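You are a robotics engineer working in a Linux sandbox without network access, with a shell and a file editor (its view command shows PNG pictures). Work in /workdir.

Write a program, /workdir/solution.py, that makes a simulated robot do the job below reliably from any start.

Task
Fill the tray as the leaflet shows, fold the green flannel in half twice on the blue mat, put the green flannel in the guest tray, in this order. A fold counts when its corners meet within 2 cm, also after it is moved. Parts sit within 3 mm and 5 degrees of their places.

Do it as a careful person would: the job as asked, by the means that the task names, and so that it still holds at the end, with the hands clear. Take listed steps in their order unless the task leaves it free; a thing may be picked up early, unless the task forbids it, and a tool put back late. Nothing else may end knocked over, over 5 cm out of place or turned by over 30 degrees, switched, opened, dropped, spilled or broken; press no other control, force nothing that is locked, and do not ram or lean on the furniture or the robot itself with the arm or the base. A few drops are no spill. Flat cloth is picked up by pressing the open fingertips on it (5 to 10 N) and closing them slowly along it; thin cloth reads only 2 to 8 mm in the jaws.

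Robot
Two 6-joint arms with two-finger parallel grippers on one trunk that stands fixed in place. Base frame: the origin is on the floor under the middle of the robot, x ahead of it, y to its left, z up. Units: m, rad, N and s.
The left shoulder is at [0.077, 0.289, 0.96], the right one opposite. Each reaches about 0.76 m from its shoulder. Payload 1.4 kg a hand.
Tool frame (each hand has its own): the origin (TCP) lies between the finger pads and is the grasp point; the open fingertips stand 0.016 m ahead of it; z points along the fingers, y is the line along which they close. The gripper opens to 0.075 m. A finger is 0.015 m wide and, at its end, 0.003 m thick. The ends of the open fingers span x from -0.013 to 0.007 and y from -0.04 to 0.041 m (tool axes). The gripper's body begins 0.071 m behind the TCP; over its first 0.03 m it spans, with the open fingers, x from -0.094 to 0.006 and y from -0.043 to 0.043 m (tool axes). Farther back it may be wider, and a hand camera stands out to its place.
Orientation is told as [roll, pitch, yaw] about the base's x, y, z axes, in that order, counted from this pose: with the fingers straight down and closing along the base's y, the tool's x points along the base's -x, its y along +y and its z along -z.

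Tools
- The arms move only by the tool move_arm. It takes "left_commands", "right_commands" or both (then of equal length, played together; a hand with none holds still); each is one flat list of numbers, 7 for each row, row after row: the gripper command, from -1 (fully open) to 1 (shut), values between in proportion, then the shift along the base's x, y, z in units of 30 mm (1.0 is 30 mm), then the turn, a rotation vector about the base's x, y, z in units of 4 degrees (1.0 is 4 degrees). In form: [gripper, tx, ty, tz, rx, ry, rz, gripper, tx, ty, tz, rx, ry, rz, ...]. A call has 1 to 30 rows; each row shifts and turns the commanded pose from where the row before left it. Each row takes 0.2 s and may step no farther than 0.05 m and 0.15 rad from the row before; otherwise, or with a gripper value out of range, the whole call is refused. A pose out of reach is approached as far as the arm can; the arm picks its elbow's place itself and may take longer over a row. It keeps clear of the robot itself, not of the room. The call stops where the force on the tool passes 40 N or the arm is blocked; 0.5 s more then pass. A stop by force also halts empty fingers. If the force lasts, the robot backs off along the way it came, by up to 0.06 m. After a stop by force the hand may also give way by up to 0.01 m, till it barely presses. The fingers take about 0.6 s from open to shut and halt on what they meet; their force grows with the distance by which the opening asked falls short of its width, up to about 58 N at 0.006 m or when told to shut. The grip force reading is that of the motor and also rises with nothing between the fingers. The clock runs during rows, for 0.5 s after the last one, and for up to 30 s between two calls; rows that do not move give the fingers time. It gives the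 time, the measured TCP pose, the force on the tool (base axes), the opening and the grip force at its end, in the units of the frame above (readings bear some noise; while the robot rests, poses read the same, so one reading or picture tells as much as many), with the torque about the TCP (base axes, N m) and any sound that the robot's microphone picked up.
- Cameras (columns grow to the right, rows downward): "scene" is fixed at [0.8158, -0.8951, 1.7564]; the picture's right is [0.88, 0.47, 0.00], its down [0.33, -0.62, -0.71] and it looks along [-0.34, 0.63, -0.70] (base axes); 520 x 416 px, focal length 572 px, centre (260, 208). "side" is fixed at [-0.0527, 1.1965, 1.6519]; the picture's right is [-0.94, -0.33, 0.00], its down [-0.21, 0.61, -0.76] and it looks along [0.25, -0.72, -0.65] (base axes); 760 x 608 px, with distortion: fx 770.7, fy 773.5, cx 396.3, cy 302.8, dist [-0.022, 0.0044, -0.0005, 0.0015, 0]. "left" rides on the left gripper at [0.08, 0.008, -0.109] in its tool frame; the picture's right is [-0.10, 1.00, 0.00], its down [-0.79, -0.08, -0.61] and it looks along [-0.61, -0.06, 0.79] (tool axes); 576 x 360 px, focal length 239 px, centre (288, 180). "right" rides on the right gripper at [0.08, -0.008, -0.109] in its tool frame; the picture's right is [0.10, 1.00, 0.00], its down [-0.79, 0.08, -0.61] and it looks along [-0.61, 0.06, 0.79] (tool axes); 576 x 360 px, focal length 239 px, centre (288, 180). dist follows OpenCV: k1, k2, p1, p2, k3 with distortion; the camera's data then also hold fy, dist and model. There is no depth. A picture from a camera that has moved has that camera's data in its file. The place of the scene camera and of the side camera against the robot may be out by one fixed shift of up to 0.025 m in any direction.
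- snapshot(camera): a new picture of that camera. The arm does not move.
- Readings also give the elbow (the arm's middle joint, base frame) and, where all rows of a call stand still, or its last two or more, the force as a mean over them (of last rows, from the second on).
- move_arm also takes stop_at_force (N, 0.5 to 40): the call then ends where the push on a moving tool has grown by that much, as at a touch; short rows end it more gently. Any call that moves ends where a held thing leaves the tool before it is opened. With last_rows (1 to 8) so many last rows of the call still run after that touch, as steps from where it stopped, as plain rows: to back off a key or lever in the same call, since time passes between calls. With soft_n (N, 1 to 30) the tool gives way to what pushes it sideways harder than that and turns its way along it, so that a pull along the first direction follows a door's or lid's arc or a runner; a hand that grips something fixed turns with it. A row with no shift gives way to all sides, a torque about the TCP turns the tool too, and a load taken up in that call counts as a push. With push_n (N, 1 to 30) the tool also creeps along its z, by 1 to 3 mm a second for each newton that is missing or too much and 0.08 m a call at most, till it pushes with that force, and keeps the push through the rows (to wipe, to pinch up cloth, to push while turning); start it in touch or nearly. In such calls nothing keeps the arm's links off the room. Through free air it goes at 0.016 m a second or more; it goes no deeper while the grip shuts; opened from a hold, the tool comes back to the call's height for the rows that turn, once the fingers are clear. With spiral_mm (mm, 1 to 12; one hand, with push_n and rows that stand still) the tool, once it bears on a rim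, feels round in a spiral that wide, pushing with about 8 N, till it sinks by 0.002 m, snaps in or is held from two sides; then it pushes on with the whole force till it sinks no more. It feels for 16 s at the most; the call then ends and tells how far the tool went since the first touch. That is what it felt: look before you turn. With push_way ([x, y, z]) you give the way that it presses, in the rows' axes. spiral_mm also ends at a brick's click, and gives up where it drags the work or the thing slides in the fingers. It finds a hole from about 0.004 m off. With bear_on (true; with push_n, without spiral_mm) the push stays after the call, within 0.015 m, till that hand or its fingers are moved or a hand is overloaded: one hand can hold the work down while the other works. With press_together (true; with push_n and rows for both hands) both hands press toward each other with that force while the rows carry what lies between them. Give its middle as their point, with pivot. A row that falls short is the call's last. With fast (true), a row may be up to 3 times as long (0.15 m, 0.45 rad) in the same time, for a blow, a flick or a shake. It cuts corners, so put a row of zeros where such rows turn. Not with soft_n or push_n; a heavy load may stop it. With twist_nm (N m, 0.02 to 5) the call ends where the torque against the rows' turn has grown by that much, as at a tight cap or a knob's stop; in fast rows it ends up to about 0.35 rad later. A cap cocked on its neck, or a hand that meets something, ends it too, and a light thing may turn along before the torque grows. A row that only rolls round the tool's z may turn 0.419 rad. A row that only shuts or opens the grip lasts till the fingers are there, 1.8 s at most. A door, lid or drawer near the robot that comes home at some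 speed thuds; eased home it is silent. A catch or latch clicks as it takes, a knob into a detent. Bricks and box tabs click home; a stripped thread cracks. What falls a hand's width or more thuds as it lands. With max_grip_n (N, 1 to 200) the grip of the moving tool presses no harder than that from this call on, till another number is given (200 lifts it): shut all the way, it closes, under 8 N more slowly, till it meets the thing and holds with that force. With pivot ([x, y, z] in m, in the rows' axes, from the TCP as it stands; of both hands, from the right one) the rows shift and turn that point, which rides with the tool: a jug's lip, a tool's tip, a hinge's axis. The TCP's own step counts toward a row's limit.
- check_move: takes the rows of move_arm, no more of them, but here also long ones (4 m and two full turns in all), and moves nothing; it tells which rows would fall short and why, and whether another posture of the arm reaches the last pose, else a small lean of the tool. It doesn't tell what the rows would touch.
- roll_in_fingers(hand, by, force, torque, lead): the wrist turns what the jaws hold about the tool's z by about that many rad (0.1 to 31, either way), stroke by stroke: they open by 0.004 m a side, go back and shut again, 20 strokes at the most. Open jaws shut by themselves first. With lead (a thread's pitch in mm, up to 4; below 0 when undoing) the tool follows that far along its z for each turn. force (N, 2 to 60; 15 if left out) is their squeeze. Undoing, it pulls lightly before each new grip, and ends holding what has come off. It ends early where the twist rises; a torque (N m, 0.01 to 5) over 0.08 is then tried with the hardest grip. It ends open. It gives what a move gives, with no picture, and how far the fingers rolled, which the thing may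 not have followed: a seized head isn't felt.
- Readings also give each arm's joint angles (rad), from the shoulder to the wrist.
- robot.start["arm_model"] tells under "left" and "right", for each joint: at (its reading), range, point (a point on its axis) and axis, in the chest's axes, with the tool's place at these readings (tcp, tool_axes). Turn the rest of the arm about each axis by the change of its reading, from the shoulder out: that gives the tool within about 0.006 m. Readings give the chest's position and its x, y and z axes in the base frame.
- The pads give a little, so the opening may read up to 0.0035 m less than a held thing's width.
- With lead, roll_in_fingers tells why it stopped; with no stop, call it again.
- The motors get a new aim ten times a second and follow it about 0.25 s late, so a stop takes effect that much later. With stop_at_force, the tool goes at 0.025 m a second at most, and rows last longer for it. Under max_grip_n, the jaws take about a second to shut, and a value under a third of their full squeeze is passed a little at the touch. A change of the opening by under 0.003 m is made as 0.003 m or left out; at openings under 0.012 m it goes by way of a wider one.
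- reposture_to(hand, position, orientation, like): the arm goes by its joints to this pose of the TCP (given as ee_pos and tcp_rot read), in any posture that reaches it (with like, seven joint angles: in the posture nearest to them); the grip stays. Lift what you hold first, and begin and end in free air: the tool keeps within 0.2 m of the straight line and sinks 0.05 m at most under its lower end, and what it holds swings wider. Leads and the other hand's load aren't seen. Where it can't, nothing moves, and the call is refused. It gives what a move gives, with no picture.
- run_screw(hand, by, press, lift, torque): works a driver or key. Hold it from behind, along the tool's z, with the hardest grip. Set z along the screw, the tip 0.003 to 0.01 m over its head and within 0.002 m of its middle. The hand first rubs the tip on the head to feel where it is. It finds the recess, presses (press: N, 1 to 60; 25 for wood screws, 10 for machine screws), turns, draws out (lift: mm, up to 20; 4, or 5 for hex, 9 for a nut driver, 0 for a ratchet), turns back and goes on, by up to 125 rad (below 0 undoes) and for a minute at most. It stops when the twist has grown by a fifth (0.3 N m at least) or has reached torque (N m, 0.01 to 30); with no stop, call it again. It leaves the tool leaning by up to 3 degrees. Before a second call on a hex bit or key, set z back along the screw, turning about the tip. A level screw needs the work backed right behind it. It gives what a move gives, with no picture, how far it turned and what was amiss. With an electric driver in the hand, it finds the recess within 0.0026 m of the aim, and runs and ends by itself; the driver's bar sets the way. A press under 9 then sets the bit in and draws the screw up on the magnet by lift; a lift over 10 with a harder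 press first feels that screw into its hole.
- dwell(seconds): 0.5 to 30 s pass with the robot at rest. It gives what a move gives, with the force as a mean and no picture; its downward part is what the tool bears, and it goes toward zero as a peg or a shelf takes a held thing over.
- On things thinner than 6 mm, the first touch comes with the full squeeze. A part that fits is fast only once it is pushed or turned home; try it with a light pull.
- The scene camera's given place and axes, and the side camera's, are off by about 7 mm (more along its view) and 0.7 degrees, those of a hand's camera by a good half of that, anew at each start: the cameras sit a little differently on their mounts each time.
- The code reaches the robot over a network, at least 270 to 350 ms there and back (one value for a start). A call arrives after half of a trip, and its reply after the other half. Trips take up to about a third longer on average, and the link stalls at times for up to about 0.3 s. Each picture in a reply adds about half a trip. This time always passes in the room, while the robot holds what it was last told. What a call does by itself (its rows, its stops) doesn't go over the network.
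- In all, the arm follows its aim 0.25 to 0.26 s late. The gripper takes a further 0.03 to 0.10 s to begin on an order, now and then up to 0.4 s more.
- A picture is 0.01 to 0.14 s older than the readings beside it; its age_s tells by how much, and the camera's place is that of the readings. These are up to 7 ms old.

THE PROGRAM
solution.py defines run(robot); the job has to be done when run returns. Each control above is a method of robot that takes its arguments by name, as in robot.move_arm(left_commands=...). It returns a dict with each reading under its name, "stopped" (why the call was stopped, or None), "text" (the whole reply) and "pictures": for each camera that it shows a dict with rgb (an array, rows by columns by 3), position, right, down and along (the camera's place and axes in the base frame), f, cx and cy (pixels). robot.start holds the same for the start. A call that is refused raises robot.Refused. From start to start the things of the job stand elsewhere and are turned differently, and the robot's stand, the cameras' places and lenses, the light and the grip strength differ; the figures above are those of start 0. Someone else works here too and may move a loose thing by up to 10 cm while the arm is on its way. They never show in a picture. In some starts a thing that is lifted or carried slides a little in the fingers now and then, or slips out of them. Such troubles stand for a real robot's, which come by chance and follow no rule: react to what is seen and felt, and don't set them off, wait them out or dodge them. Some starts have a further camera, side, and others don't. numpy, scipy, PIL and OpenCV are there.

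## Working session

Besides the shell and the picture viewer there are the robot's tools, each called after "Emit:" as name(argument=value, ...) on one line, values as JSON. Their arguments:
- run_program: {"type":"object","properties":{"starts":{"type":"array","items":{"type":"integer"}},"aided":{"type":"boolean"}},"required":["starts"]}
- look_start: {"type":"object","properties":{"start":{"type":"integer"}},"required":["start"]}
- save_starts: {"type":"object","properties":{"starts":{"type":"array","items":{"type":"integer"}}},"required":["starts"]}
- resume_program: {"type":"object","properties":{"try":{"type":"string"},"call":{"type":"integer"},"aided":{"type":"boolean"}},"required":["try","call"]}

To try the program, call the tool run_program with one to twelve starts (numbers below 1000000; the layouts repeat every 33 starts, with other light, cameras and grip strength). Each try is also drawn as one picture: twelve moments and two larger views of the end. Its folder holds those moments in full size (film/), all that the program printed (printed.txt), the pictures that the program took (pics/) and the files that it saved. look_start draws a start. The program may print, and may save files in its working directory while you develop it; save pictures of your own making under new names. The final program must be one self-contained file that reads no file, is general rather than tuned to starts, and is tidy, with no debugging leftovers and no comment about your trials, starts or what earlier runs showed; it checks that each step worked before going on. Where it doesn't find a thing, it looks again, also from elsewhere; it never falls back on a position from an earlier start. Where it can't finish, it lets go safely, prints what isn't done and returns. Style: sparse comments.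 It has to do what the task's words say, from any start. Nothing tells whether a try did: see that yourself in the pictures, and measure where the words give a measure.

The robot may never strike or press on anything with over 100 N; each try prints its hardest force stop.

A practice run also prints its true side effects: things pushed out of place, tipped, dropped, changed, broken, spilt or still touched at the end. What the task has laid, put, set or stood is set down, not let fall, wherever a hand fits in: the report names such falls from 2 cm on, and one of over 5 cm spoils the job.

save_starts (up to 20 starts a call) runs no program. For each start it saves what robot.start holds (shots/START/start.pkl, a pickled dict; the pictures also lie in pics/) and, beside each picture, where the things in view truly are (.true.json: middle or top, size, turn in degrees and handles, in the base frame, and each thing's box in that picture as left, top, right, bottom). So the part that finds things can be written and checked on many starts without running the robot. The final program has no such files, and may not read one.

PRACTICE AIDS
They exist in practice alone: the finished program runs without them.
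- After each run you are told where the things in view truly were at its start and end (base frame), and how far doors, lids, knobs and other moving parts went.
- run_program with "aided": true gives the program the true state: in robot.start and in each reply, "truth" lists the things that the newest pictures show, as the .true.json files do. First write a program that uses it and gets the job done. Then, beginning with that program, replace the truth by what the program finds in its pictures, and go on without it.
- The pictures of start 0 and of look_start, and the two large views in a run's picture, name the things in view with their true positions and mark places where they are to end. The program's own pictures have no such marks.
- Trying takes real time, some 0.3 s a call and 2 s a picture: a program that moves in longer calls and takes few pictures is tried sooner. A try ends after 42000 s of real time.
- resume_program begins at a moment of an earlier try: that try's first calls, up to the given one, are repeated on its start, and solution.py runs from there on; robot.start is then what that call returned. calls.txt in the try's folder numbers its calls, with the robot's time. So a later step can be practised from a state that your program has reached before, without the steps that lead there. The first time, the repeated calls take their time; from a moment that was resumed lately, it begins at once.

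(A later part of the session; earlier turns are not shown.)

```bash
cd /workdir; cat src/cloth.py
```

```text
# ---------------------------------------------------------------- handling the flannel

ACROSS = np.pi / 2
AHEAD, LEFT = np.array([1.0, 0.0]), np.array([0.0, 1.0])
TRAIL_WAY = towards(0.9)
LEAST_LEAN = {'left': 0.0, 'right': 0.35}
SLIDE = 0.007
FOUR_LAYERS = 0.0098
# The packet, trailed by a point off its middle, lands turned by this much.
SKEW = -0.14


def off_the_plate(pose):
    """The pose, tipped about its fingertips till its camera keeps clear of the robot's base plate."""
    for tilt in np.arange(0, 0.31, 0.02):
        tipped = tip_pose(tip_of(pose), ry(tilt) @ pose[1])
        if robot_distance(carry(tipped, [0.085, 0, -0.117])) > 0.047:
            break
    return tipped


class Flannel:
    def __init__(self, rig):
        self.rig = rig
        self.left, self.right = rig.arms['left'], rig.arms['right']
        self.mat_corner = rig.world.mat[:2] - MAT_HALF
        self.station = self.choose_station()
        self.folds = 0
        self.loose = None
        self.tried = []

    def choose_station(self):
        """Where the near right corner is to lie: well on the mat, yet within the right arm's reach."""
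        for share in np.linspace(1, 0, 11):
            roomy = np.maximum(self.mat_corner + [0.06, 0.052], [0.295, 0.15])
            tight = np.maximum(self.mat_corner + [0.02, 0.012], [0.295, 0.1])
            spot = tight + share * (roomy - tight)
            if self.pinch_pose(self.right, spot + 0.03, ACROSS, most=0.62):
                break
        return spot

    def floor(self, xy):
        return float(floor_at(xy, self.rig.world.tray))

    def level(self, xy, heading):
        """Whether a pinch there stays on the table or on the floor of the bay."""
        spots = xy + np.array(list(itertools.product((-0.01, 0.01), np.linspace(-0.032, 0.032, 9)))) @ rz(heading)[:2, :2].T
        floors = floor_at(spots, self.rig.world.tray)
        return floors.min() == floors.max() < TABLE + TRAY_HIGH and spots[:, 0].min() > self.mat_corner[0] - 0.02

    def pinch_pose(self, arm, xy, heading, top=0.005, most=0.77, roll=0.0, width=0.06):
        if not self.level(xy, heading):
            return None
        tip = at(xy - SLIDE * towards(heading) * (arm is self.right), self.floor(xy) + top)
        pose = arm.leaning(off_the_plate(tip_pose(tip, rz(heading) @ rx(-roll) @ DOWN)), heading, most, 0.06, LEAST_LEAN[arm.hand])
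        if not pose or not arm.reaches(shifted(pose, 0.03 * UP), 0.02) or robot_distance(carry(pose, [0.085, 0, -0.117])) < 0.045:
            return None
        alone = arm is self.right and not self.holds(self.left)
        return pose if self.rig.clearance(arm, [arm.joints_for(shifted(pose, 0.006 * UP))], width, floor=0, alone=alone) > 0.003 else None

    def pinch_along(self, arm, xy, way, top=0.005, stray=1.5):
        """A pose that closes as nearly along that way as the arm can, or None."""
        for off in sorted(np.linspace(-stray, stray, 17), key=abs):
            for heading in sorted(wrap(bearing(way) + off + np.array([ACROSS, -ACROSS])), key=lambda h: abs(wrap(h - 1.0))):
                pose = self.pinch_pose(arm, xy, heading, top)
                if pose:
                    return pose
        return None

    def hold(self, arm, tip, heading, toward=None):
        for back in np.arange(0, 1, 0.05) * np.sign(heading - facing(arm.hand, tip)):
            pose = arm.leaning(off_the_plate(tip_pose(tip, tool_rot(heading - back, 0))), toward, least=LEAST_LEAN[arm.hand])
            if pose:
                return pose
        raise Trouble(f'the {arm.hand} arm cannot hold the flannel there')

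    def rolled(self, arm, tip, heading, roll):
        """A pose that tilts the pinched ridge about its own length."""
        for lean in np.arange(LEAST_LEAN[arm.hand], 1.2, 0.025):
            pose = tip_pose(tip, rz(heading) @ rx(-roll) @ ry(-lean) @ DOWN)
            if arm.reaches(pose, 0.04):
                return pose
        raise Trouble(f'the {arm.hand} arm cannot hold the flannel there')

    def has_room(self, arm, poses, opening=None):
        return self.rig.clearance(arm, list(map(arm.joints_for, poses)), opening, TABLE - 0.01, alone=True) > 0.002

    def glide(self, paths, pace, **options):
        for arm, poses in paths.items():
            if not self.has_room(arm, poses):
                raise Trouble(f'the {arm.hand} hand has no room')
        return self.rig.follow({arm.hand: poses for arm, poses in paths.items()}, pace, **options)

    @staticmethod
    def holds(arm):
        return arm.grip > 0.99 and 0.0007 < arm.opening < 0.035

    def check_hold(self, *arms):
        if not all(map(self.holds, arms)):
            raise Trouble('the flannel is not in the fingers')

    def hover(self, arm, pose, width):
        if pose is None:
            raise Trouble(f'the {arm.hand} hand cannot pinch the flannel where it lies')
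        if arm is self.right:
            self.make_way()
        if not self.rig.travel(arm, arm.leaning(shifted(pose, 0.07 * UP)) or pose, opening=width):
            raise Trouble(f'the {arm.hand} hand was stopped on its way')

    def pinch(self, poses, force=7.0, shift=np.zeros(3)):
        """From hovering, press the open fingertips on the cloth and close them slowly."""
        rig = self.rig
        if not rig.follow({arm.hand: [shifted(pose, 0.03 * UP), shifted(pose, 0.014 * UP)] for arm, pose in poses.items()}, 0.02):
            raise Trouble('the fingers were stopped above the flannel')
        presses = {arm: 0.7 * at(pose[0] - arm.pose[0], 0) - (0.003 + force * arm.give(pose)) * UP for arm, pose in poses.items()}
        rig.follow({arm.hand: [shifted(pose, presses[arm])] for arm, pose in poses.items()}, 0.01, rest=1)
        if not self.jaws(poses, 0, 10, shift):
            self.jaws(poses, 0, 1)
        rig.follow({arm.hand: [shifted(pose, shift + 0.012 * UP)] for arm, pose in poses.items()}, 0.02)
        self.check_hold(*poses)

    def take(self, arm, pose, width=0.058, **options):
        self.hover(arm, pose, width)
        self.pinch({arm: pose}, **options)

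    def jaws(self, arms, width, rows, shift=np.zeros(3)):
        return self.rig.send({arm.hand: [shifted(arm.aim, shift * (k + 1) / rows) for k in range(rows)] for arm in arms},
                             {arm.hand: 1 - 2 * np.linspace(arm.opening, width, rows + 1)[1:].clip(0, JAW) / JAW for arm in arms})

    def move(self, tips, headings=None, pace=0.03, toward=None, **options):
        """Take the fingertips through these points, leaning as little as they may; headings are those at the end."""
        chains = {arm: np.array([tip_of(arm.aimed())] + list(points)) for arm, points in tips.items()}
        counts = np.maximum(1, np.ceil(np.max([norm(np.diff(c, axis=0)) for c in chains.values()], 0) / 0.03)).astype(int)
        paths = {}
        for arm, points in chains.items():
            R = arm.aimed()[1]
            upright = turn(cross(R[:, 2], -UP) * np.arccos(min(-R[2, 2], 1)) / max(norm(R[:2, 2]), 1e-9)) @ R
            first = bearing(-upright[:, 0])
            steps = [a + (b - a) * (k + 1) / n for a, b, n in zip(points, points[1:], counts) for k in range(n)]
            turns = np.linspace(first, (headings or {}).get(arm, first), len(steps) + 1)[1:]
            off = turn_vec(R @ self.hold(arm, points[0], first, toward)[1].T)
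            paths[arm] = []
            for k, (tip, heading) in enumerate(zip(steps, turns)):
                pose = self.hold(arm, tip, heading, toward)
                eased = tip_pose(tip, turn(off * max(0, 1 - (k + 1) / 4)) @ pose[1])
                paths[arm].append(eased if arm.reaches(eased, 0.01) else pose)
        return self.glide(paths, pace, **options)

    def carry(self, tips, *arguments, **options):
        arrived = self.move(tips, *arguments, **options)
        self.check_hold(*tips)
        if not arrived:
            raise Trouble('the hands were stopped with the flannel')

    def let_go(self, *arms, width=0.05):
        self.jaws(arms, width, 4)
        self.rise(*arms)

    def rise(self, *arms):
        self.rig.follow({arm.hand: [arm.leaning(shifted(arm.aimed(), 0.07 * UP), margin=0.0) or arm.aimed()] for arm in arms}, 0.025)

    def overlook(self, y, ahead=0.0, heading=ACROSS):
        for more in np.arange(0, 0.2, 0.04):
            with contextlib.suppress(Trouble):
                pose = self.hold(self.left, [max(self.mat_corner[0] + 0.08 + ahead, 0.3), y + more, TABLE + 0.26], heading)
                if self.rig.clearance(self.left, [self.left.joints_for(pose)], JAW) > 0.015:
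                    return self.rig.travel(self.left, pose, opening=JAW)
        return False

    def make_way(self):
        """Take the empty left hand out of the right one's part of the mat."""
        if not self.holds(self.left) and tip_of(self.left.aimed())[1] < self.station[1] + 0.24:
            self.overlook(self.station[1] + 0.3)

    def survey(self, height=0.005, rows=(0.25, 0.11), more=False):
        """The flannel's outline; with more, it is looked at from further places if part of it is out of sight."""
        def from_above(*place):
            self.overlook(*place)
            return self.rig.look(self.left)

        views = [from_above(self.station[1] + y) for y in rows] + [from_above(self.station[1] + rows[-1], -0.04, 0.0)]
        outline = Outline(self.rig.world, views, height)
        for y, ahead in ((0.0, 0.06), (0.4, 0.06), (-0.15, 0.0)):
            if more and (not outline.found or outline.hidden.mean() > 0.03):
                views.append(from_above(self.mat_corner[1] + y, ahead))
                outline = Outline(self.rig.world, views, height)
        if not outline.found:
            raise Trouble('the flannel is not to be seen')
        return outline

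    def both(self, path, span, headings=None, origin=None, **options):
        """Carry both hands side by side; the path gives how far ahead of the station and how high."""
        x, y = self.station + [0, 0.03] if origin is None else origin
        self.carry({arm: [[x + ahead, y + aside, TABLE + z] for ahead, z in path]
                    for arm, aside in ((self.right, 0), (self.left, span))}, headings, **options)

    # ---- spreading

    def pick(self, corners, top_layer=False, most=JAW):
        """Pinch the first of these places that the left hand reaches; of too many layers, the top one."""
        left = self.left
        for corner in corners:
            rim = self.pinch_along(left, corner.tip + (0.022 if corner.square else 0.016) * corner.inward, corner.inward)
            inner = self.pinch_along(left, corner.tip + 0.052 * corner.inward, corner.inward, 0.005 + 0.006 * 2 ** self.folds - 0.003, 0.8)
            if rim and not top_layer:
                self.take(left, rim)
                note('picked', self, corner.tip - self.station, corner.square)
                if not inner or left.opening < most:
                    return
                self.let_go(left, width=0.058)
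            elif not inner:
                continue
            self.take(left, inner, force=5.0, shift=0.012 * UP)
            note('picked top', self, corner.tip - self.station, corner.square)
            return
        raise Trouble('the flannel lies out of reach')

    def lay_tail(self, start):
        """Let the flannel hang from the left hand, set its lowest part down there and draw it out."""
        left = self.left
        tip = tip_of(left.aimed())
        way = towards(np.arccos(min((self.rig.world.mat[0] + 0.155 - start[0]) / 0.39, TRAIL_WAY[0])))
        path = [at(start + along * way, TABLE + z) for along, z in ((0.0, 0.43), (0.01, 0.385), (0.36, 0.06), (0.39, 0.025))]
        self.carry({left: [tip + 0.08 * UP, at((tip + path[0]) / 2, TABLE + 0.38), path[0]]}, {left: bearing(way) - ACROSS}, pace=0.04, rest=2)
        self.folds, self.loose = 0, None
        self.carry({left: path[1:]})

    def see_tail(self):
        """The places to pinch at the end of what the left hand has drawn out, the outermost first."""
        views, grips = [], []
        for along in (0.05, 0.15):
            with contextlib.suppress(Trouble):
                views.append(self.rig.inspect(self.right, at(self.station + along * TRAIL_WAY, TABLE), 0.28))
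            outline = Outline(self.rig.world, views, near=self.station)
            if outline.found:
                end = Corner(outline, (outline.points @ TRAIL_WAY).argmin())
                grips = [c for c in outline.grips(lambda spot: -spot @ TRAIL_WAY) if (c.tip - end.tip) @ TRAIL_WAY < 0.025] or [end]
                if end.seen:
                    break
        if not grips:
            raise Trouble('the flannel is not to be seen')
        return grips

    def take_tail(self, outline):
        """Trail the flannel by one end after another, till the right hand can take a single corner at the other end."""
        left, right = self.left, self.right

        def merit(spot):
            if self.loose is not None:
                return -2 * norm(spot - self.loose)
            return norm(spot - outline.centre) - 0.1 * sum(norm(spot - other) < 0.05 for other in self.tried[-3:])

        grips = outline.grips(merit)
        self.tried += [c.tip for c in grips[:1]]
        for attempt in range(5):
            self.pick(grips, self.folds > 0, FOUR_LAYERS)
            start = self.station
            for _ in range(3):
                self.lay_tail(start)
                grips = self.see_tail()
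                tail = grips[0]
                long = norm(tip_of(left.pose)[:2] - tail.tip) > 0.33 - 0.01 * attempt
                pose = tail.seen and self.pinch_along(right, tail.tip + 0.022 * tail.inward, tail.inward)
                note('kite', self, norm(tip_of(left.pose)[:2] - tail.tip), tail.tip - self.station, tail.square, bool(pose))
                if pose or not long and self.level(tail.tip, 0.0):
                    break
                self.rig.park(right)
                start = np.maximum(start + np.clip(self.station - tail.tip, -0.08, 0.08), self.station - 0.05)
            if pose and long:
                self.carry({left: [tip_of(left.aimed()) - at(0.04 * TRAIL_WAY, 0)]})
                self.take(right, pose)
                note('corner taken', self)
                if right.opening < 0.0074:
                    return
                self.let_go(right)
            self.rig.park(right)
            self.let_go(left)
        raise Trouble('no corner of the flannel came free')

    def lay(self, span, hang, origin=None):
        """Let the cloth hang from both hands, then draw it onto the mat so that its lowest part stays behind."""
        start, headings = -0.075, {self.left: ACROSS + 0.2, self.right: ACROSS - 0.4}
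        self.both([(0.08, 0.22), (0.08, 0.325), (start, 0.32)], span, headings, origin, rest=3)
        note('stretched', self, span, tip_of(self.left.pose)[1] - tip_of(self.right.pose)[1])
        self.folds, self.loose = 0, None
        self.both([(start, hang + 0.012), (start + 0.03, hang - 0.008), (0.07, hang - 0.026)], span, None, origin, pace=0.025)
        self.both([(0.19, hang - 0.15)], span, dict.fromkeys(headings, ACROSS), origin, pace=0.025)

    def trail(self, span):
        self.lay(span, 0.26)
        self.put_down(self.left)

    def put_down(self, arm):
        if arm is self.right:
            self.make_way()
        x, y, _ = tip_of(arm.aimed())
        for ahead in np.arange(0.08 if arm is self.left else 0.04, -0.12, -0.02):
            with contextlib.suppress(Trouble):
                if self.has_room(arm, [self.hold(arm, [x + ahead, y, TABLE + 0.016], ACROSS)]):
                    break
        self.carry({arm: [[x + ahead, y, TABLE + 0.022]]}, {arm: ACROSS})
        self.let_go(arm)

    def spread(self, outline):
        """Keep one corner in the right hand and change the left hand's, till the two are neighbours and lay the flannel out."""
        right = self.right
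        self.take_tail(outline)
        for attempt in range(5):
            self.trail(0.228 if attempt else 0.275)
            outline = self.survey()
            note('trailed', self, bool(outline.near_edge()), outline.area / SHEET ** 2)
            grips = [c for c in outline.grips(lambda spot: -spot[0]) if c.square and norm(at(c.tip, TABLE) - tip_of(right.pose)) > 0.15]
            if outline.near_edge() or not grips or attempt == 4:
                break
            self.pick(grips)
        self.put_down(right)
        self.rig.park(right)
        return outline

    def recover(self):
        """Lay down whatever is held, on the mat, and clear the hands."""
        left, right = self.left, self.right
        with contextlib.suppress(Trouble):
            if self.holds(left) and self.holds(right):
                self.trail(np.clip(norm(tip_of(left.pose) - tip_of(right.pose)), 0.21, 0.27))
        with contextlib.suppress(Trouble):
            if self.holds(left) and not self.holds(right) and tip_of(left.pose)[2] > TABLE + 0.035:
                self.free_hand(right)
                self.rig.park(right)
                self.lay_tail(self.station)
        for arm in (left, right):
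            for spot in self.station + np.array([[0.12, 0.06], [0.05, 0.04], [0.0, 0.02]]) + 0.2 * LEFT * (arm is left):
                with contextlib.suppress(Trouble):
                    if self.holds(arm) and tip_of(arm.pose)[2] > TABLE + 0.035:
                        self.make_way()
                        self.carry({arm: [at(spot, TABLE + 0.025)]})
            self.free_hand(arm)
        self.rig.park(right)

    def free_hand(self, arm):
        if arm.grip > -0.3 or tip_of(arm.pose)[2] < TABLE + 0.06:
            self.let_go(arm)

    # ---- folding

    def corner_pinch(self, arm, corner):
        """A pinch at a near corner that closes across the near edge."""
        ahead, inward = (corner.first, corner.second) if arm is self.right else (corner.second, corner.first)
        return self.pinch_along(arm, corner.tip + 0.018 * ahead + 0.013 * inward, -left_of(inward) * SIDE[arm.hand], stray=0.4)

    def hand_over(self, corner):
        """Pull a corner to where the right hand reaches it."""
        self.pick([corner])
        tip = tip_of(self.left.aimed())
        self.carry({self.left: [at(spot, TABLE + z) for spot, z in ((tip, 0.04), (self.station + 0.025, 0.04), (self.station + 0.03, 0.016))]})
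        self.let_go(self.left)

    def take_near_corners(self, corners):
        corners = {self.left: corners[1], self.right: corners[0]}
        poses = {arm: self.corner_pinch(arm, corner) for arm, corner in corners.items()}
        for arm, pose in poses.items():
            self.hover(arm, all(poses.values()) and pose or None, 0.055)
        for arm, rough in corners.items():
            corner = Outline(self.rig.world, [self.rig.look(arm)], near=rough.tip).corner_near(rough.tip, rough.inward, 0.02)
            poses[arm] = corner and self.corner_pinch(arm, corner) or poses[arm]
        self.pinch(poses)
        note('near taken', self)
        if max(arm.opening for arm in poses) > 0.007:
            raise Trouble('a corner is doubled')

    def laid_corners(self, spots, within):
        """Each hand's camera finds the corner that lies below its own."""
        corners = [Outline(self.rig.world, [self.rig.look(arm)], near=spot).corner_near(spot, AHEAD + side * LEFT, within)
                   for arm, spot, side in zip((self.right, self.left), spots, (1, -1))]
        note('laid', self, [c and c.tip for c in corners])
        if None in corners or abs(norm(corners[0].tip - corners[1].tip) - SHEET) > 0.015:
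            return None
        return np.array([c.tip for c in corners])

    def fold_once(self, corners):
        """Lift the near edge, lay the far half down first, and bring the held corners back onto the others."""
        self.take_near_corners(corners)
        arms, span = (self.right, self.left), SHEET - 0.028
        origin = np.array([max(self.mat_corner[0] + 0.035, 0.31), self.station[1] + 0.025])
        self.both([(0.08, 0.12)], span, dict.fromkeys(arms, ACROSS), origin)
        nearest, skewed = max(self.mat_corner[0] + 0.005, 0.302), 0
        while True:
            self.lay(span, 0.285, origin)
            self.both([(0.17, 0.11), (0.1, 0.095)], span, None, origin, pace=0.025)
            below = self.laid_corners(origin + [[0.015, -0.015], [0.015, span + 0.014]], 0.06)
            if below is None or abs(below[0, 0] - below[1, 0]) > 0.04:
                skewed += 1
            elif below[0, 0] < nearest:
                origin = origin + (nearest - below[0, 0] + 0.012) * AHEAD
                skewed += 0.4
            else:
                break
            if skewed >= 2:
                raise Trouble('the lower half does not lie flat')
        along = unit(below[1] - below[0])
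        ahead = -left_of(along)
        deeper = 0.4 * np.clip(below[:, 0] - origin[0] - 0.012, -0.02, 0.025)
        spots = below + np.outer([0.025, 0.033] + deeper, ahead) + np.outer([0.0, -0.014], along)
        sags = np.zeros((2, 3))

        def glide(*path):
            self.glide({arm: [self.rolled(arm, at(spot + more * ahead, TABLE + z) - sag, bearing(along), 0.55) for more, z in path]
                        for arm, spot, sag in zip(arms, spots, sags)}, 0.015)

        glide((0.02, 0.055), (0.012, 0.04))
        sags = np.array([tip_of(arm.pose) - tip_of(arm.aimed()) for arm in arms]).clip(-0.008, 0.008)
        glide((0, 0.02))
        self.check_hold(*arms)
        note('down', self, [tip_of(arm.pose) - at(spot, TABLE) for arm, spot in zip(arms, spots)], sags)
        self.folds, self.loose = 1, below[1]
        self.jaws(arms, 0.022, 4)
        glide((-0.035, 0.028), (-0.04, 0.046))
        self.rise(*arms)
        return below

    def fold_again(self, quad):
        """Turn the strip's left end over onto its right end."""
        left, rig = self.left, self.rig
        ahead = unit(quad[1] - quad[0] + quad[2] - quad[3])
        along = unit(quad[0] - quad[3])
        heading = bearing(left_of(along))
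        spot = quad[3] + 0.07 * unit(quad[2] - quad[3]) + 0.02 * along
        self.take(left, self.pinch_pose(left, spot, heading, roll=0.25), 0.06, shift=at(0.026 * along, 0))
        note('end taken', self)

        def poses(origin, path, eased=0.0):
            return [self.rolled(left, at(origin + y * along, TABLE + z), heading, eased - roll) for y, z, roll in path]

        self.glide({left: poses(spot, ((0.026, 0.025, 0), (0.04, 0.065, 0.2), (0.08, 0.1, 0.5)))}, 0.02)
        self.check_hold(left)
        view = rig.inspect(self.right, at(quad[0] + 0.03 * ahead, TABLE), 0.25)
        rig.park(self.right)
        corner = self.follow_corner(view, quad[0], -along, ahead)
        note('still corner', self, corner, corner - quad[0])
        end = corner + 0.065 * left_of(along) - 0.045 * along
        for eased in np.arange(0, 0.41, 0.08):
            down = poses(end, ((-0.107, 0.115, 0.8), (-0.052, 0.095, 1.0), (-0.012, 0.06, 1.05), (0, 0.036, 1.05)), eased)
            away = poses(end, ((0.028, 0.036, 0.95), (0.062, 0.045 + 0.03 * eased, 0.85), (0.07, 0.11, 0.5)), eased)
            if self.has_room(left, down + away, 0.035):
                break
        self.glide({left: down}, 0.018)
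        self.check_hold(left)
        note('down2', self, tip_of(left.pose) - at(end, TABLE), eased)
        self.folds, self.loose = 2, corner
        self.jaws([left], 0.035, 4)
        self.glide({left: away}, 0.012)

    def follow_corner(self, view, corner, along, ahead):
        """Where the two edges that met near this corner meet now."""
        outline = Outline(self.rig.world, [view], 0.008, near=corner)
        points = outline.points - corner if outline.found else np.zeros((0, 2))
        u, v = points @ along, points @ ahead
        ends, sides = u[(u < 0.04) & (v > 0.015) & (v < 0.06)], v[(v < 0.03) & (u > 0.03) & (u < 0.08)]
        if min(len(ends), len(sides)) < 10:
            raise Trouble('the strip has shifted')
        return corner + np.median(ends) * along + np.median(sides) * ahead

    def lay_out(self, afresh):
        """The two near corners of the flannel once it lies open; with afresh, it is spread even if it seems to."""
        outline = self.survey(0.005 + 0.005 * self.folds, more=True)
        for _ in range(4):
            ends = None if afresh or self.folds else outline.near_edge()
            note('SURVEY', self, ends and [c.tip - self.station for c in ends], outline.area / SHEET ** 2)
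            if ends and self.corner_pinch(self.right, ends[0]):
                return ends
            if ends:
                self.hand_over(ends[0])
            else:
                outline, afresh = self.spread(outline), False
            if ends or not outline.near_edge():
                outline = self.survey(more=True)
        raise Trouble('the flannel does not come to lie open')

    def fold_twice(self, afresh):
        self.fold_once(self.lay_out(afresh))
        self.rig.park(self.right)
        quad = self.survey(0.008).quad()
        note('strip', self, quad - self.station)
        if np.abs(norm(np.roll(quad, -1, 0) - quad) - SHEET * np.array([0.5, 1, 0.5, 1])).max() > 0.035:
            raise Trouble('the first fold is askew')
        self.fold_again(quad)
        return self.find_packet(quad[0] + 0.08)

    # ---- moving the folded flannel

    def in_bay(self, xy):
        return self.floor(xy) > TABLE

    def find_packet(self, centre):
        """Its corners, counterclockwise from the one where the flannel's four corners lie."""
        outline = self.survey(self.floor(centre) - TABLE + 0.014, (centre[1] - self.station[1] - 0.05,))
        quad = np.roll(outline.quad(), self.in_bay(centre), 0)
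        self.loose = quad[0]
        if np.abs(norm(np.roll(quad, -1, 0) - quad) - SHEET / 2 - 0.005).max() > 0.04:
            raise Trouble('the flannel is not folded square')
        return quad

    def move_packet(self, quad, to_bay):
        """Lift the packet by the edge beside its loose corners, and trail it onto the mat or into the bay."""
        left, tray = self.left, self.rig.world.tray
        if to_bay:
            centre, yaw = carry(flat_pose(tray), at(BAY + [0.0, 0.002], 0))[:2], tray[2] - ACROSS - SKEW
        else:
            centre, yaw = np.maximum(self.station + [0.1, 0.12], [0.4, 0]), -SKEW
        ahead = unit(quad[1] - quad[0] + quad[2] - quad[3])
        spot, heading = quad[0] + 0.045 * unit(quad[3] - quad[0]) + 0.026 * ahead, bearing(left_of(ahead))
        self.take(left, self.pinch_pose(left, spot, heading, 0.011, roll=0.2, width=JAW), JAW, force=8.0, shift=at(0.03 * ahead, 0))
        note('packet taken', self)
        lift = [at(spot + x * ahead, self.floor(spot) + z) for x, z in ((0.03, 0.045), (0.06, 0.12), (0.08, 0.19))]
        path = ((0.094, 0.19), (0.094, 0.135), (0.051, 0.115), (0.001, 0.065), (-0.014, 0.04), (-0.024, TUNE["z"]))
        points = carry((at(centre, self.floor(centre)), rz(yaw)), [(x, -0.033, z) for x, z in path])
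        self.carry({left: lift}, pace=0.02)
        if to_bay != self.in_bay(spot):
            clear_of_parts = [min(lift[-1][0], points[0, 0]), max(lift[-1][1], points[0, 1]), TABLE + 0.2]
            self.carry({left: [clear_of_parts]}, {left: min(heading, yaw + ACROSS)}, pace=0.025)
        self.carry({left: points[:1]}, {left: yaw + ACROSS}, pace=0.025, rest=2)
        note('over bay', self)
        self.loose = centre + 0.11 * towards(yaw - 0.75 * np.pi)
        self.carry({left: points[1:]}, pace=0.015)
        self.let_go(left, width=0.06)
        self.rig.world.tray_may_move(0.001)
        return self.find_packet(centre)

    # ---- checking

    def peek(self, arm, target, heading, tilt):
        """A close look from that side, as slanting as the arm allows up to that tilt; None if there is none."""
        for slant, distance in itertools.product(np.arange(tilt, max(tilt - 0.5, 0) - 0.01, -0.15), (0.17, 0.2, 0.24)):
            ray = at(np.sin(slant) * towards(heading), -np.cos(slant))
            for lean, swerve in itertools.product(np.arange(0, 1.1, 0.1), (0, 0.5, -0.5, 1.0, -1.0)):
                z = tool_rot(facing(arm.hand, target) + swerve, lean)[:, 2]
                if not 0.15 < np.arccos(z @ ray) < 0.9:
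                    continue
                x = -unit(ray - (ray @ z) * z)
                R = np.column_stack([x, cross(z, x), z])
                pose = target - distance * ray - R @ [0.08, 0.008 * SIDE[arm.hand], -0.109], R
                if arm.reaches(pose, 0.05) and tip_of(pose)[2] > TABLE + 0.065 and self.rig.clearance(arm, [arm.joints_for(pose)], JAW) > 0.022:
                    with contextlib.suppress(Trouble):
                        if self.rig.travel(arm, pose, JAW):
                            return self.rig.look(arm)
        return None

    def look_closely(self, quad):
        """Views of the loose corners from above and from both sides."""
        inward = unit(quad[2] - quad[0])
        arm = self.left if self.in_bay(quad.mean(0)) else self.right
        target = at(quad[0], self.floor(quad.mean(0)) + 0.012)
        if arm is self.right:
            self.make_way()
        views = [self.peek(arm, target, bearing(inward) + off, tilt) for off, tilt in ((0, 0.15), (0.7, 0.9), (0, 0.9), (-0.7, 0.9))]
        if arm is self.right:
            self.rig.park(arm)
        return [view for view in views if view]
```

```bash
cd /workdir; cat src/fill.py
```

```text
# ---------------------------------------------------------------- filling the tray

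ABOVE_PARTS = TABLE + 0.085
# Where to look for parts: the hand, the place relative to the tray, the hand's spin.
LOOKOUTS = (('right', (-0.14, -0.19), 0), ('right', (-0.15, -0.33), 0), ('right', (-0.02, -0.23), 0), ('right', (0.06, -0.2), 1),
            ('right', (0.06, -0.25), -1), ('right', (0.21, -0.2), 0))
ELSEWHERE = (('right', (-0.16, -0.27), 1), ('right', (-0.16, -0.27), -1), ('right', (0.02, -0.34), 0), ('right', (0.2, -0.32), 0),
             ('right', (0.1, -0.12), 0), ('right', (-0.08, -0.05), 0), ('left', (-0.1, -0.05), 0), ('left', (0.08, -0.05), 0),
             ('left', (0.2, 0.06), 0), ('left', (-0.05, 0.18), 0))


class Filler:
    def __init__(self, rig):
        self.rig = rig
        self.tray = Fixtures(rig.world)
        self.parts = kit(self.tray)

    # ---- finding

    def screens(self, part):
        return [self.tray] + [thing for thing in self.rig.things if thing is not part]

    def set_down(self, part, pose):
        on_tray = floor_at(pose[0][:2], self.rig.world.tray) > TABLE
        part.put(pose, self.tray if on_tray else None)
        if part not in self.rig.things:
            self.rig.things.append(part)

    def accept(self, part, fit):
        self.set_down(part, fit.pose)
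        part.yaw_doubt = np.hypot(np.sqrt(fit.spread[5, 5]), 0.005)

    def forget(self, part):
        part.base, part.seated = None, False
        self.rig.things = [thing for thing in self.rig.things if thing is not part]

    def refit(self, part, views, shift=0.003, least=FOUND):
        """Follow a resting part over a short way; None if it is out of sight."""
        fit = Fit(part.shape, part.pose, views, resting_doubt(part.shape, part.pose, shift, part.yaw_doubt), self.screens(part))
        note('refit', self, part, fit)
        if fit.merit > least:
            self.accept(part, fit)
        return bool(fit.merit > least) if fit.seen > 0.4 or fit.merit > least else None

    def examine(self, target, first=None, count=2):
        """Close views of a place from several sides."""
        rig, views = self.rig, []
        for arm in sorted(rig.arms.values(), key=lambda arm: (arm is not first, norm(target - arm_base(arm.hand)))):
            for side in (1, -1):
                for swerve, distance in itertools.product((0.8, 0.55, 0.3, 0.1), (0.19, 0.23, 0.28, 0.34)):
                    with contextlib.suppress(Trouble):
                        views.append(rig.inspect(arm, target, distance, (0.1, 0.85), (side * swerve,)))
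                        break
            rig.park(arm)
            if len(views) >= count:
                break
        return views

    def find_tray(self):
        """Look anew where the tray stands, in case it has been pushed."""
        rig, world = self.rig, self.rig.world
        arm, before = rig.arms['right'], world.tray.copy()
        world.tray_may_move(0.005)
        view = rig.inspect(arm, carry(self.tray.pose, at((0.02, 0), 0.02)), 0.34)
        note('tray', self, self.parts[0], str(view.tray_met), world.tray - before)
        if (view.tray_met or 0) < 0.3:
            world.tray_may_move(0.004, scan_table(view, False, before[:2], (0.12, 0.12))[0])
            if (rig.look(arm).tray_met or 0) < 0.3:
                world.tray_may_move(0.004, before)

    def survey(self, lookouts=LOOKOUTS):
        """Find the parts that are not yet in their places."""
        rig, views = self.rig, []
        for hand, places in itertools.groupby(lookouts, key=lambda lookout: lookout[0]):
            for _, offset, spin in places:
                with contextlib.suppress(Trouble):
                    views.append(rig.inspect(rig.arms[hand], carry(self.tray.pose, at(offset, 0.02)), 0.31, spin=spin))
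            rig.park(rig.arms[hand])
        loose = sorted((part for part in self.parts if not part.seated), key=lambda part: part.shape in (POT, TUBE, LID))
        for part in loose:
            if part in rig.things and self.refit(part, views) is False:
                self.forget(part)
        for search in (self.glance_for, self.search_for):
            for part in loose:
                if part not in rig.things:
                    search(part, views, self.free_spots(0.12 if lookouts is LOOKOUTS else 0.27))

    def free_spots(self, leftmost):
        rig = self.rig
        xy = rig.world.tray[:2] + np.mgrid[-0.27:0.33:0.003, -0.42:leftmost:0.003].reshape(2, -1).T
        spots = np.c_[xy, floor_at(xy, rig.world.tray)]
        rooms = [thing.distance(spots + 0.005 * UP) - 0.005 for thing in rig.things] + [leaflet_distance(spots, rig.world.tray) + 0.02]
        return spots[np.min(rooms, 0) > 0]

    def glance_for(self, part, views, spots):
        fit = first_sure(standing_fits(part.shape, views, spots, self.screens(part)))
        note('found', self, part, fit)
        if fit.merit > SURE:
            self.accept(part, fit)

    def search_for(self, part, views, spots):
        """Look for a part in any attitude, and take a closer look at what seems to be it."""
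        shape, screens = part.shape, self.screens(part)
        seats = [shifted(part.seat, rise * UP) for rise in (0, 0.007)] if part.host is self.tray or part.host.seated else []
        for closer in range(3):
            by_seat = (Fit(shape, seat, views, free_doubt(shape, seat, 0.005, 0.2), screens, (9, 7, 5, 4, 3, 3)) for seat in seats)
            fit = first_sure(itertools.chain(standing_fits(shape, views, spots, screens), by_seat, fallen_fits(shape, views, spots, screens)))
            if fit.merit < SURE:
                others = (shifted(fit.pose, rise * UP) for rise in (0, -0.012, 0.012))
                fit = first_sure(itertools.chain([fit], (Fit(shape, p, views, free_doubt(shape, p, 0.008, 0.2), screens, (9, 7, 5, 4, 3, 3)) for p in others)))
            note('searched', self, part, fit)
            if closer and fit.merit > FOUND:
                return self.accept(part, fit)
            if closer == 2 or fit.merit < 0.08:
                return None
            views = views + self.examine(carry(fit.pose, shape.middle))

    # ---- moving

    def steer(self, arm, offset, goal, gain=0.8):
        """Move the aim by what a frame on the tool misses of its goal, never far from the hand; gives what it misses then."""
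        miss = gap(goal, compose(arm.pose, offset))
        step = np.where(np.abs(miss) > [0.004, 0.004, 0.004, 0.03, 0.03, 0.03], 1.0, gain) * miss
        aim = compose(nudged(compose(arm.aimed(), offset), step), invert(offset))
        lead = aim[0] - arm.pose[0]
        aim = shifted(aim, np.clip(lead, [-0.014, -0.014, -0.022], [0.014, 0.014, 0.03]) - lead)
        if not self.rig.line(arm, aim, pace=0.012, rest=1):
            raise Trouble(f'the {arm.hand} hand was stopped')
        return gap(goal, compose(arm.pose, offset))

    def aloft(self, arm, tool, least, opening=None):
        """The lowest pose over this one from which the hand can travel."""
        best = (-1.0, None)
        for rise in np.arange(least, least + 0.16, 0.015):
            pose = arm.leaning(shifted(tool, rise * UP), most=0.3, margin=0.02)
            if pose:
                room = self.rig.clearance(arm, [arm.joints_for(pose)], opening)
                best = max(best, (room, pose), key=lambda pair: pair[0])
                if room > 0.018:
                    break
        if best[1] is None:
            raise Trouble(f'the {arm.hand} arm has no room to rise')
        return best[1]

    def rise(self, arm, least=0.02):
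        tool = arm.pose
        self.rig.line(arm, shifted(tool, least * UP), self.aloft(arm, tool, least + 0.01), pace=0.018)

    def close_in(self, part, move):
        """Bring the open fingers down around the part, watching it all the way."""
        rig, arm = self.rig, move.arm
        twin, offset = compose(invert(part.pose), move.start), invert(move.hold)
        closing = move.start[1] @ move.hold[1][:, 1]
        upward = unit(UP - closing * closing[2])

        def goal(rise):
            return shifted(compose(part.pose, twin), rise * upward)

        rig.travel(arm, self.aloft(arm, compose(move.start, move.hold), 0.05, move.grip.wide), move.grip.wide)
        view = rig.look(arm)
        moved = [other for other in self.parts if other in rig.things and not other.seated and self.refit(other, [view], 0.002, FOLLOWED) is False]
        if moved and part.alarms < 2:
            part.alarms += 1
            raise Trouble(f'the {moved[0].name} has been moved')
        over = part.top - carry(move.start, move.grip.point)[2] + 0.02
        rig.line(arm, compose(goal(over + 0.012), move.hold), pace=0.02)
        for rises in ((over,), (over / 2, 0.006)):
            for rise in rises:
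                self.steer(arm, offset, goal(rise))
            if not self.refit(part, [rig.look(arm)], 0.0011, FOLLOWED):
                raise Trouble(f'the {part.name} has been moved')
        for _ in range(7):
            miss = self.steer(arm, offset, goal(0))
            note('close in', self, part, miss)
            if norm(miss[:2]) < 0.0013 and abs(miss[2]) < 0.0012:
                break
        if norm(miss[:3]) > 0.005:
            raise Trouble(f'the fingers do not get around the {part.name}')
        return compose(part.pose, twin)

    def take(self, part, move):
        rig, arm, shape = self.rig, move.arm, part.shape
        move.start = start = self.close_in(part, move)
        rig.jaws(arm, 0, max_grip_n=part.squeeze)
        rig.send({arm.hand: [arm.aim] * 2})
        note('shut', self, part, arm.opening - move.grip.width)
        if not max(move.grip.width - 0.007, 0.0003) < arm.opening < move.grip.width + 0.004:
            raise Trouble(f'the {part.name} is not in the fingers')
        view = rig.look(arm)
        pad, closing = carry(start, move.grip.point), arm.pose[1][:, 1]
        spin = rz(gap(arm.pose, compose(start, move.hold))[5] * (has_fallen(start) or not shape.is_round))
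        guess = pad + closing * (closing @ (arm.pose[0] - pad)) + spin @ (start[0] - pad), spin @ start[1]
        fit = Fit(shape, guess, [view], resting_doubt(shape, guess, 0.0006, 0.015), self.screens(part), (4, 3, 2, 2))
        note('gripped', self, part, fit)
        part.put(fit.pose if fit.merit > FOLLOWED else guess, arm)
        rig.lowest = TABLE
        self.note_load(part, arm)
        self.rise(arm, 0.02 + part.sunk * (norm(start[0] - part.seat[0]) < 0.02 if part.host is self.tray else 0))
        self.watch_hold(part, move)

    def note_load(self, part, arm):
        outline = carry(part.local, np.vstack([part.shape.points[::5], part.shape.points[::5] * [1, 1, 0.5]]))
        arm.load = np.c_[outline, np.zeros(len(outline))]

    def holds(self, move):
        return move.arm.grip > 0.99 and move.arm.opening > min(move.grip.width / 10, 0.002)

    def watch_hold(self, part, move):
        """See how the part sits in the fingers: as before, swivelled, or slid."""
        arm, shape = move.arm, part.shape
        if not self.holds(move):
            raise Trouble(f'the {part.name} has slipped out of the fingers')
        view, screens = self.rig.look(arm), self.screens(part)
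        if view.tray_met is not None and view.tray_met < 0.15:
            self.rig.world.tray_may_move(0.012)
            view = self.rig.look(arm)
        pad, closing = carry(arm.pose, PAD * UP), arm.pose[1][:, 1]
        level, sag = unit(cross(closing, UP)), 0.04 if move.grip.width < 0.006 else 0.008

        def fitted(guess, slide, pivot, rock):
            twists = [np.r_[way, 0, 0, 0] for way in (slide * UP, 0.4 * slide * level, 0.0003 * closing)]
            twists += [np.r_[cross(way, guess[0] - pad), way] for way in (pivot * closing, rock * level, 0.006 * UP)]
            return Fit(shape, guess, [view], np.transpose(twists) @ twists, screens, (9, 6, 4, 3, 2, 2)[3 * (pivot < 0.01):])

        fits = [fitted(part.pose, *doubts) for doubts in ((0.0003, 0.006, 0.006), (0.0004, 0.06, sag), (0.005, 0.08, sag))]
        if max(fit.met for fit in fits) < 0.35:
            swung = [(pad + turn(a * closing) @ (part.pose[0] - pad), turn(a * closing) @ part.pose[1]) for a in np.arange(-0.6, 0.61, 0.05)]
            slides = np.array([a * level - b * UP for a in np.arange(-0.008, 0.0081, 0.001) for b in np.arange(0, 0.03, 0.001)])
            fits.append(fitted(best_of(shape, [view], swung, slides, screens)[0], 0.002, 0.03, sag))
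        fit = fits[np.argmax([fit.met - handicap for fit, handicap in zip(fits, (0, 0.1, 0.2, 0.3))])]
        note('held', self, part, fit, fits)
        if fit.merit > FOLLOWED:
            part.put(fit.pose, arm)
            self.note_load(part, arm)

    def lower(self, part, move):
        """Bring the held part down into its place; true if it got there. Fingers stay above the rim of a pot or dish."""
        rig, arm = self.rig, move.arm
        twin, sunk = compose(invert(part.seat), move.goal) if move.seats else None, part.sunk * move.seats

        def goal(rise, aside=0):
            return shifted(compose(part.seat, twin) if move.seats else move.goal, rise * UP + aside)

        def to(rise, aside=0):
            return self.steer(arm, part.local, goal(rise, aside))

        def settle(rises, aside=0):
            for rise in rises:
                miss = to(rise, aside)
                note('over', self, part, rise, miss)
                if rise <= rises[-1] + 0.001 and norm(miss[:2]) < 0.0006 and abs(miss[2]) < 0.003:
                    break

        rig.travel(arm, self.aloft(arm, compose(goal(0), invert(part.local)), sunk + 0.035), pace=0.025)
        self.watch_hold(part, move)
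        closing = arm.pose[1][:, 1]
        for along, across_ in ((0, 0), (1, 0), (-1, 0), (0, 1), (0, -1)):
            aside = 0.002 * (along * cross(closing, UP) + across_ * closing)
            rig.line(arm, compose(goal(sunk + 0.028), invert(part.local)), pace=0.018)
            for rise in (0.02, 0.013):
                to(sunk + rise)
            self.watch_hold(part, move)
            fingers = moved_balls(compose(goal(0), invert(part.local)), hand_balls(arm.hand, JAW))
            short = max(0.0, goal(sunk)[0][2] - fingers[:, 2].min() + 0.001) * (move.seats and part.host is not self.tray)
            settle(sunk + np.array([0.008, 0.005, 0.003, 0.002, 0.002, 0.002]), aside)
            for rise in np.r_[np.arange(sunk - 0.003, short + 0.002, -0.006), [short] * 4]:
                miss = to(rise, aside)
                lag = (arm.pose[0] - arm.aimed()[0])[2]
                note('in', self, part, rise, miss, lag)
                if lag > 0.017 or rise == short and miss[2] > -0.0007:
                    break
            if short and lag < 0.017:
                settle([short] * 6)
            if rise - miss[2] < max(short + 0.003, sunk - 0.005) or not move.seats:
                return True
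            rig.line(arm, shifted(arm.pose, (sunk + 0.015) * UP), pace=0.018)
        return False

    def release(self, part, move):
        rig, arm = self.rig, move.arm
        note('letting go', self, part, gap(part.pose, move.goal))
        lag = (arm.pose[0] - arm.aimed()[0])[2]
        if lag > 0.01:
            rig.line(arm, shifted(arm.aimed(), (lag - 0.007) * UP))
        rig.jaws(arm, arm.opening + move.grip.play + 0.001, 3)
        rig.send({arm.hand: [arm.aim] * 2})
        arm.load = np.zeros((0, 4))
        self.set_down(part, move.rest)
        part.yaw_doubt += 0.03
        rig.world.tray_may_move(0.0007)
        rig.lowest = ABOVE_PARTS
        self.rise(arm, max(part.top - arm.pose[0][2] + 0.025, 0.02))

    def check(self, part, views):
        """See whether the part sits in its place."""
        shape, screens = part.shape, self.screens(part)
        seat = min(part.copies(part.seat), key=lambda pose: norm(gap(pose, part.pose)))
        free = Fit(shape, seat, views, free_doubt(shape, seat, 0.004, 0.12), screens, (9, 6, 4, 3, 2, 2))
        upright = nudged(seat, gap(free.pose, seat) * [1, 1, 0, 0, 0, 1])
        home = max((Fit(shape, pose, views, resting_doubt(shape, pose, 0.002, 0.2), screens) for pose in (seat, upright)), key=lambda fit: fit.met)
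        fit = free if free.met > home.met + 0.1 else home
        off = gap(fit.pose, seat)
        note('check', self, part, fit, off, [home, free])
        if fit.merit < FOLLOWED:
            self.forget(part)
            return
        self.accept(part, fit)
        leeway = (3 if shape is CANDLE else 1) * (1 + 0.15 * max(part.placings - 1, 0))
        errors = norm(off[:2]) / (0.002 if shape is SOAP else 0.003), off[2] / 0.0028, tilt_of(fit.pose) / 0.06, off[5] / 0.05 * (not shape.is_round)
        part.seated = np.abs(errors).max() < leeway
        if part.seated:
            self.set_down(part, between(seat, nudged(seat, gap(home.pose, seat) * [1, 1, 0, 0, 0, 1]), 0.5))

    def put_back(self, part, move):
        """After a mishap: set down what is still held, and get the hand out of the way."""
        rig, arm = self.rig, move.arm
        if part.base is arm and self.holds(move):
            move.goal, move.rest, move.seats = move.start, move.start, False
            with contextlib.suppress(Trouble):
                self.lower(part, move)
                self.release(part, move)
        if part.base is arm and self.holds(move):
            below = carry(part.pose, part.shape.points)
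            drop = (below[:, 2] - floor_at(below[:, :2], rig.world.tray)).min()
            rig.line(arm, shifted(arm.pose, -drop * UP), pace=0.01, stop_at_force=12)
        if arm.grip > 0.99:
            rig.jaws(arm, min(arm.opening + 0.014, JAW), 3)
        if part.base is arm:
            self.forget(part)
        arm.load, rig.lowest = np.zeros((0, 4)), ABOVE_PARTS
        self.rise(arm)
        rig.park(arm)

    def shift(self, part, move):
        """Carry out one lift; true if it went as planned."""
        try:
            self.take(part, move)
            if not self.lower(part, move):
                raise Trouble(f'the {part.name} does not go in')
            self.release(part, move)
        except Trouble as trouble:
            note('trouble', self, part, trouble)
            self.put_back(part, move)
            self.find_tray()
            self.survey()
            return False
        part.placings += move.seats
        if not move.seats:
            self.rig.park(move.arm)
        return True

    def seat(self, part):
        """Get one part into its place, whatever has become of it on the way."""
        rig, wary, arm = self.rig, True, None
        for _ in range(14):
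            for lookouts in (LOOKOUTS, ELSEWHERE, LOOKOUTS + ELSEWHERE):
                if part not in rig.things:
                    self.survey(lookouts)
            if part not in rig.things:
                return
            middle, count = carry(part.pose, part.shape.middle), 3 if part.shape is TUBE else 2
            if norm(part.pose[0] - part.seat[0]) < 0.012:
                self.check(part, self.examine(middle, arm, count))
            elif not part.shape.is_round:
                part.yaw_doubt = 0.1
                if self.refit(part, self.examine(middle, None, count)) is False:
                    self.forget(part)
            if part.seated:
                return
            if part not in rig.things:
                continue
            fallen = has_fallen(part.pose)
            move = Planner(rig, part).first_move(wary)
            note('plan', self, part, move)
            if move is None:
                if not self.make_room(part):
                    return
            elif self.shift(part, move):
                wary, arm = fallen or move.seats, move.arm
            else:
                wary = True

    def make_room(self, part):
        """Take the nearest loose neighbour to the bay."""
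        loose = [thing for thing in self.rig.things if thing is not part and not thing.seated and thing.base is None]
        for other in sorted(loose, key=lambda thing: norm(thing.pose[0] - part.pose[0]))[:3]:
            move = Planner(self.rig, other).to_stop(other.pose)
            if move and norm(other.pose[0] - part.pose[0]) < 0.15:
                self.shift(other, move)
                return True
        return False

    def review(self):
        """Look once more at all that has been seated and is not covered."""
        views = [view for y in (0.04, -0.04) for view in self.examine(carry(self.tray.pose, at((0.11, y), 0.05)))]
        for part in self.parts:
            if part.shape is not CANDLE and part.seated:
                fit = Fit(part.shape, part.pose, views, resting_doubt(part.shape, part.pose, 0.002, 0.05), self.screens(part))
                note('review', self, part, fit, gap(fit.pose, part.seat))
                if fit.seen > 0.4 and (fit.merit < FOLLOWED or norm(gap(fit.pose, part.pose)[:2]) > 0.003):
                    part.seated = False

    def fill(self):
        """Seat the parts in the leaflet's order; of its first four, those behind the tray go first."""
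        self.rig.lowest, self.rig.heap = ABOVE_PARTS, 0.05
        self.survey()
        behind = [part for part in self.parts[:4] if part in self.rig.things and carry(invert(self.tray.pose), part.pose[0])[1] > -0.14]
        for round_ in range(2):
            if round_:
                self.review()
            for part in behind + [part for part in self.parts if part not in behind]:
                if not part.seated:
                    note('next', self, part)
                    self.seat(part)
                if not part.seated and (part not in self.rig.things or norm(part.pose[0] - part.seat[0]) > 0.012):
                    raise Trouble(f'the {part.name} could not be put in its place')
```

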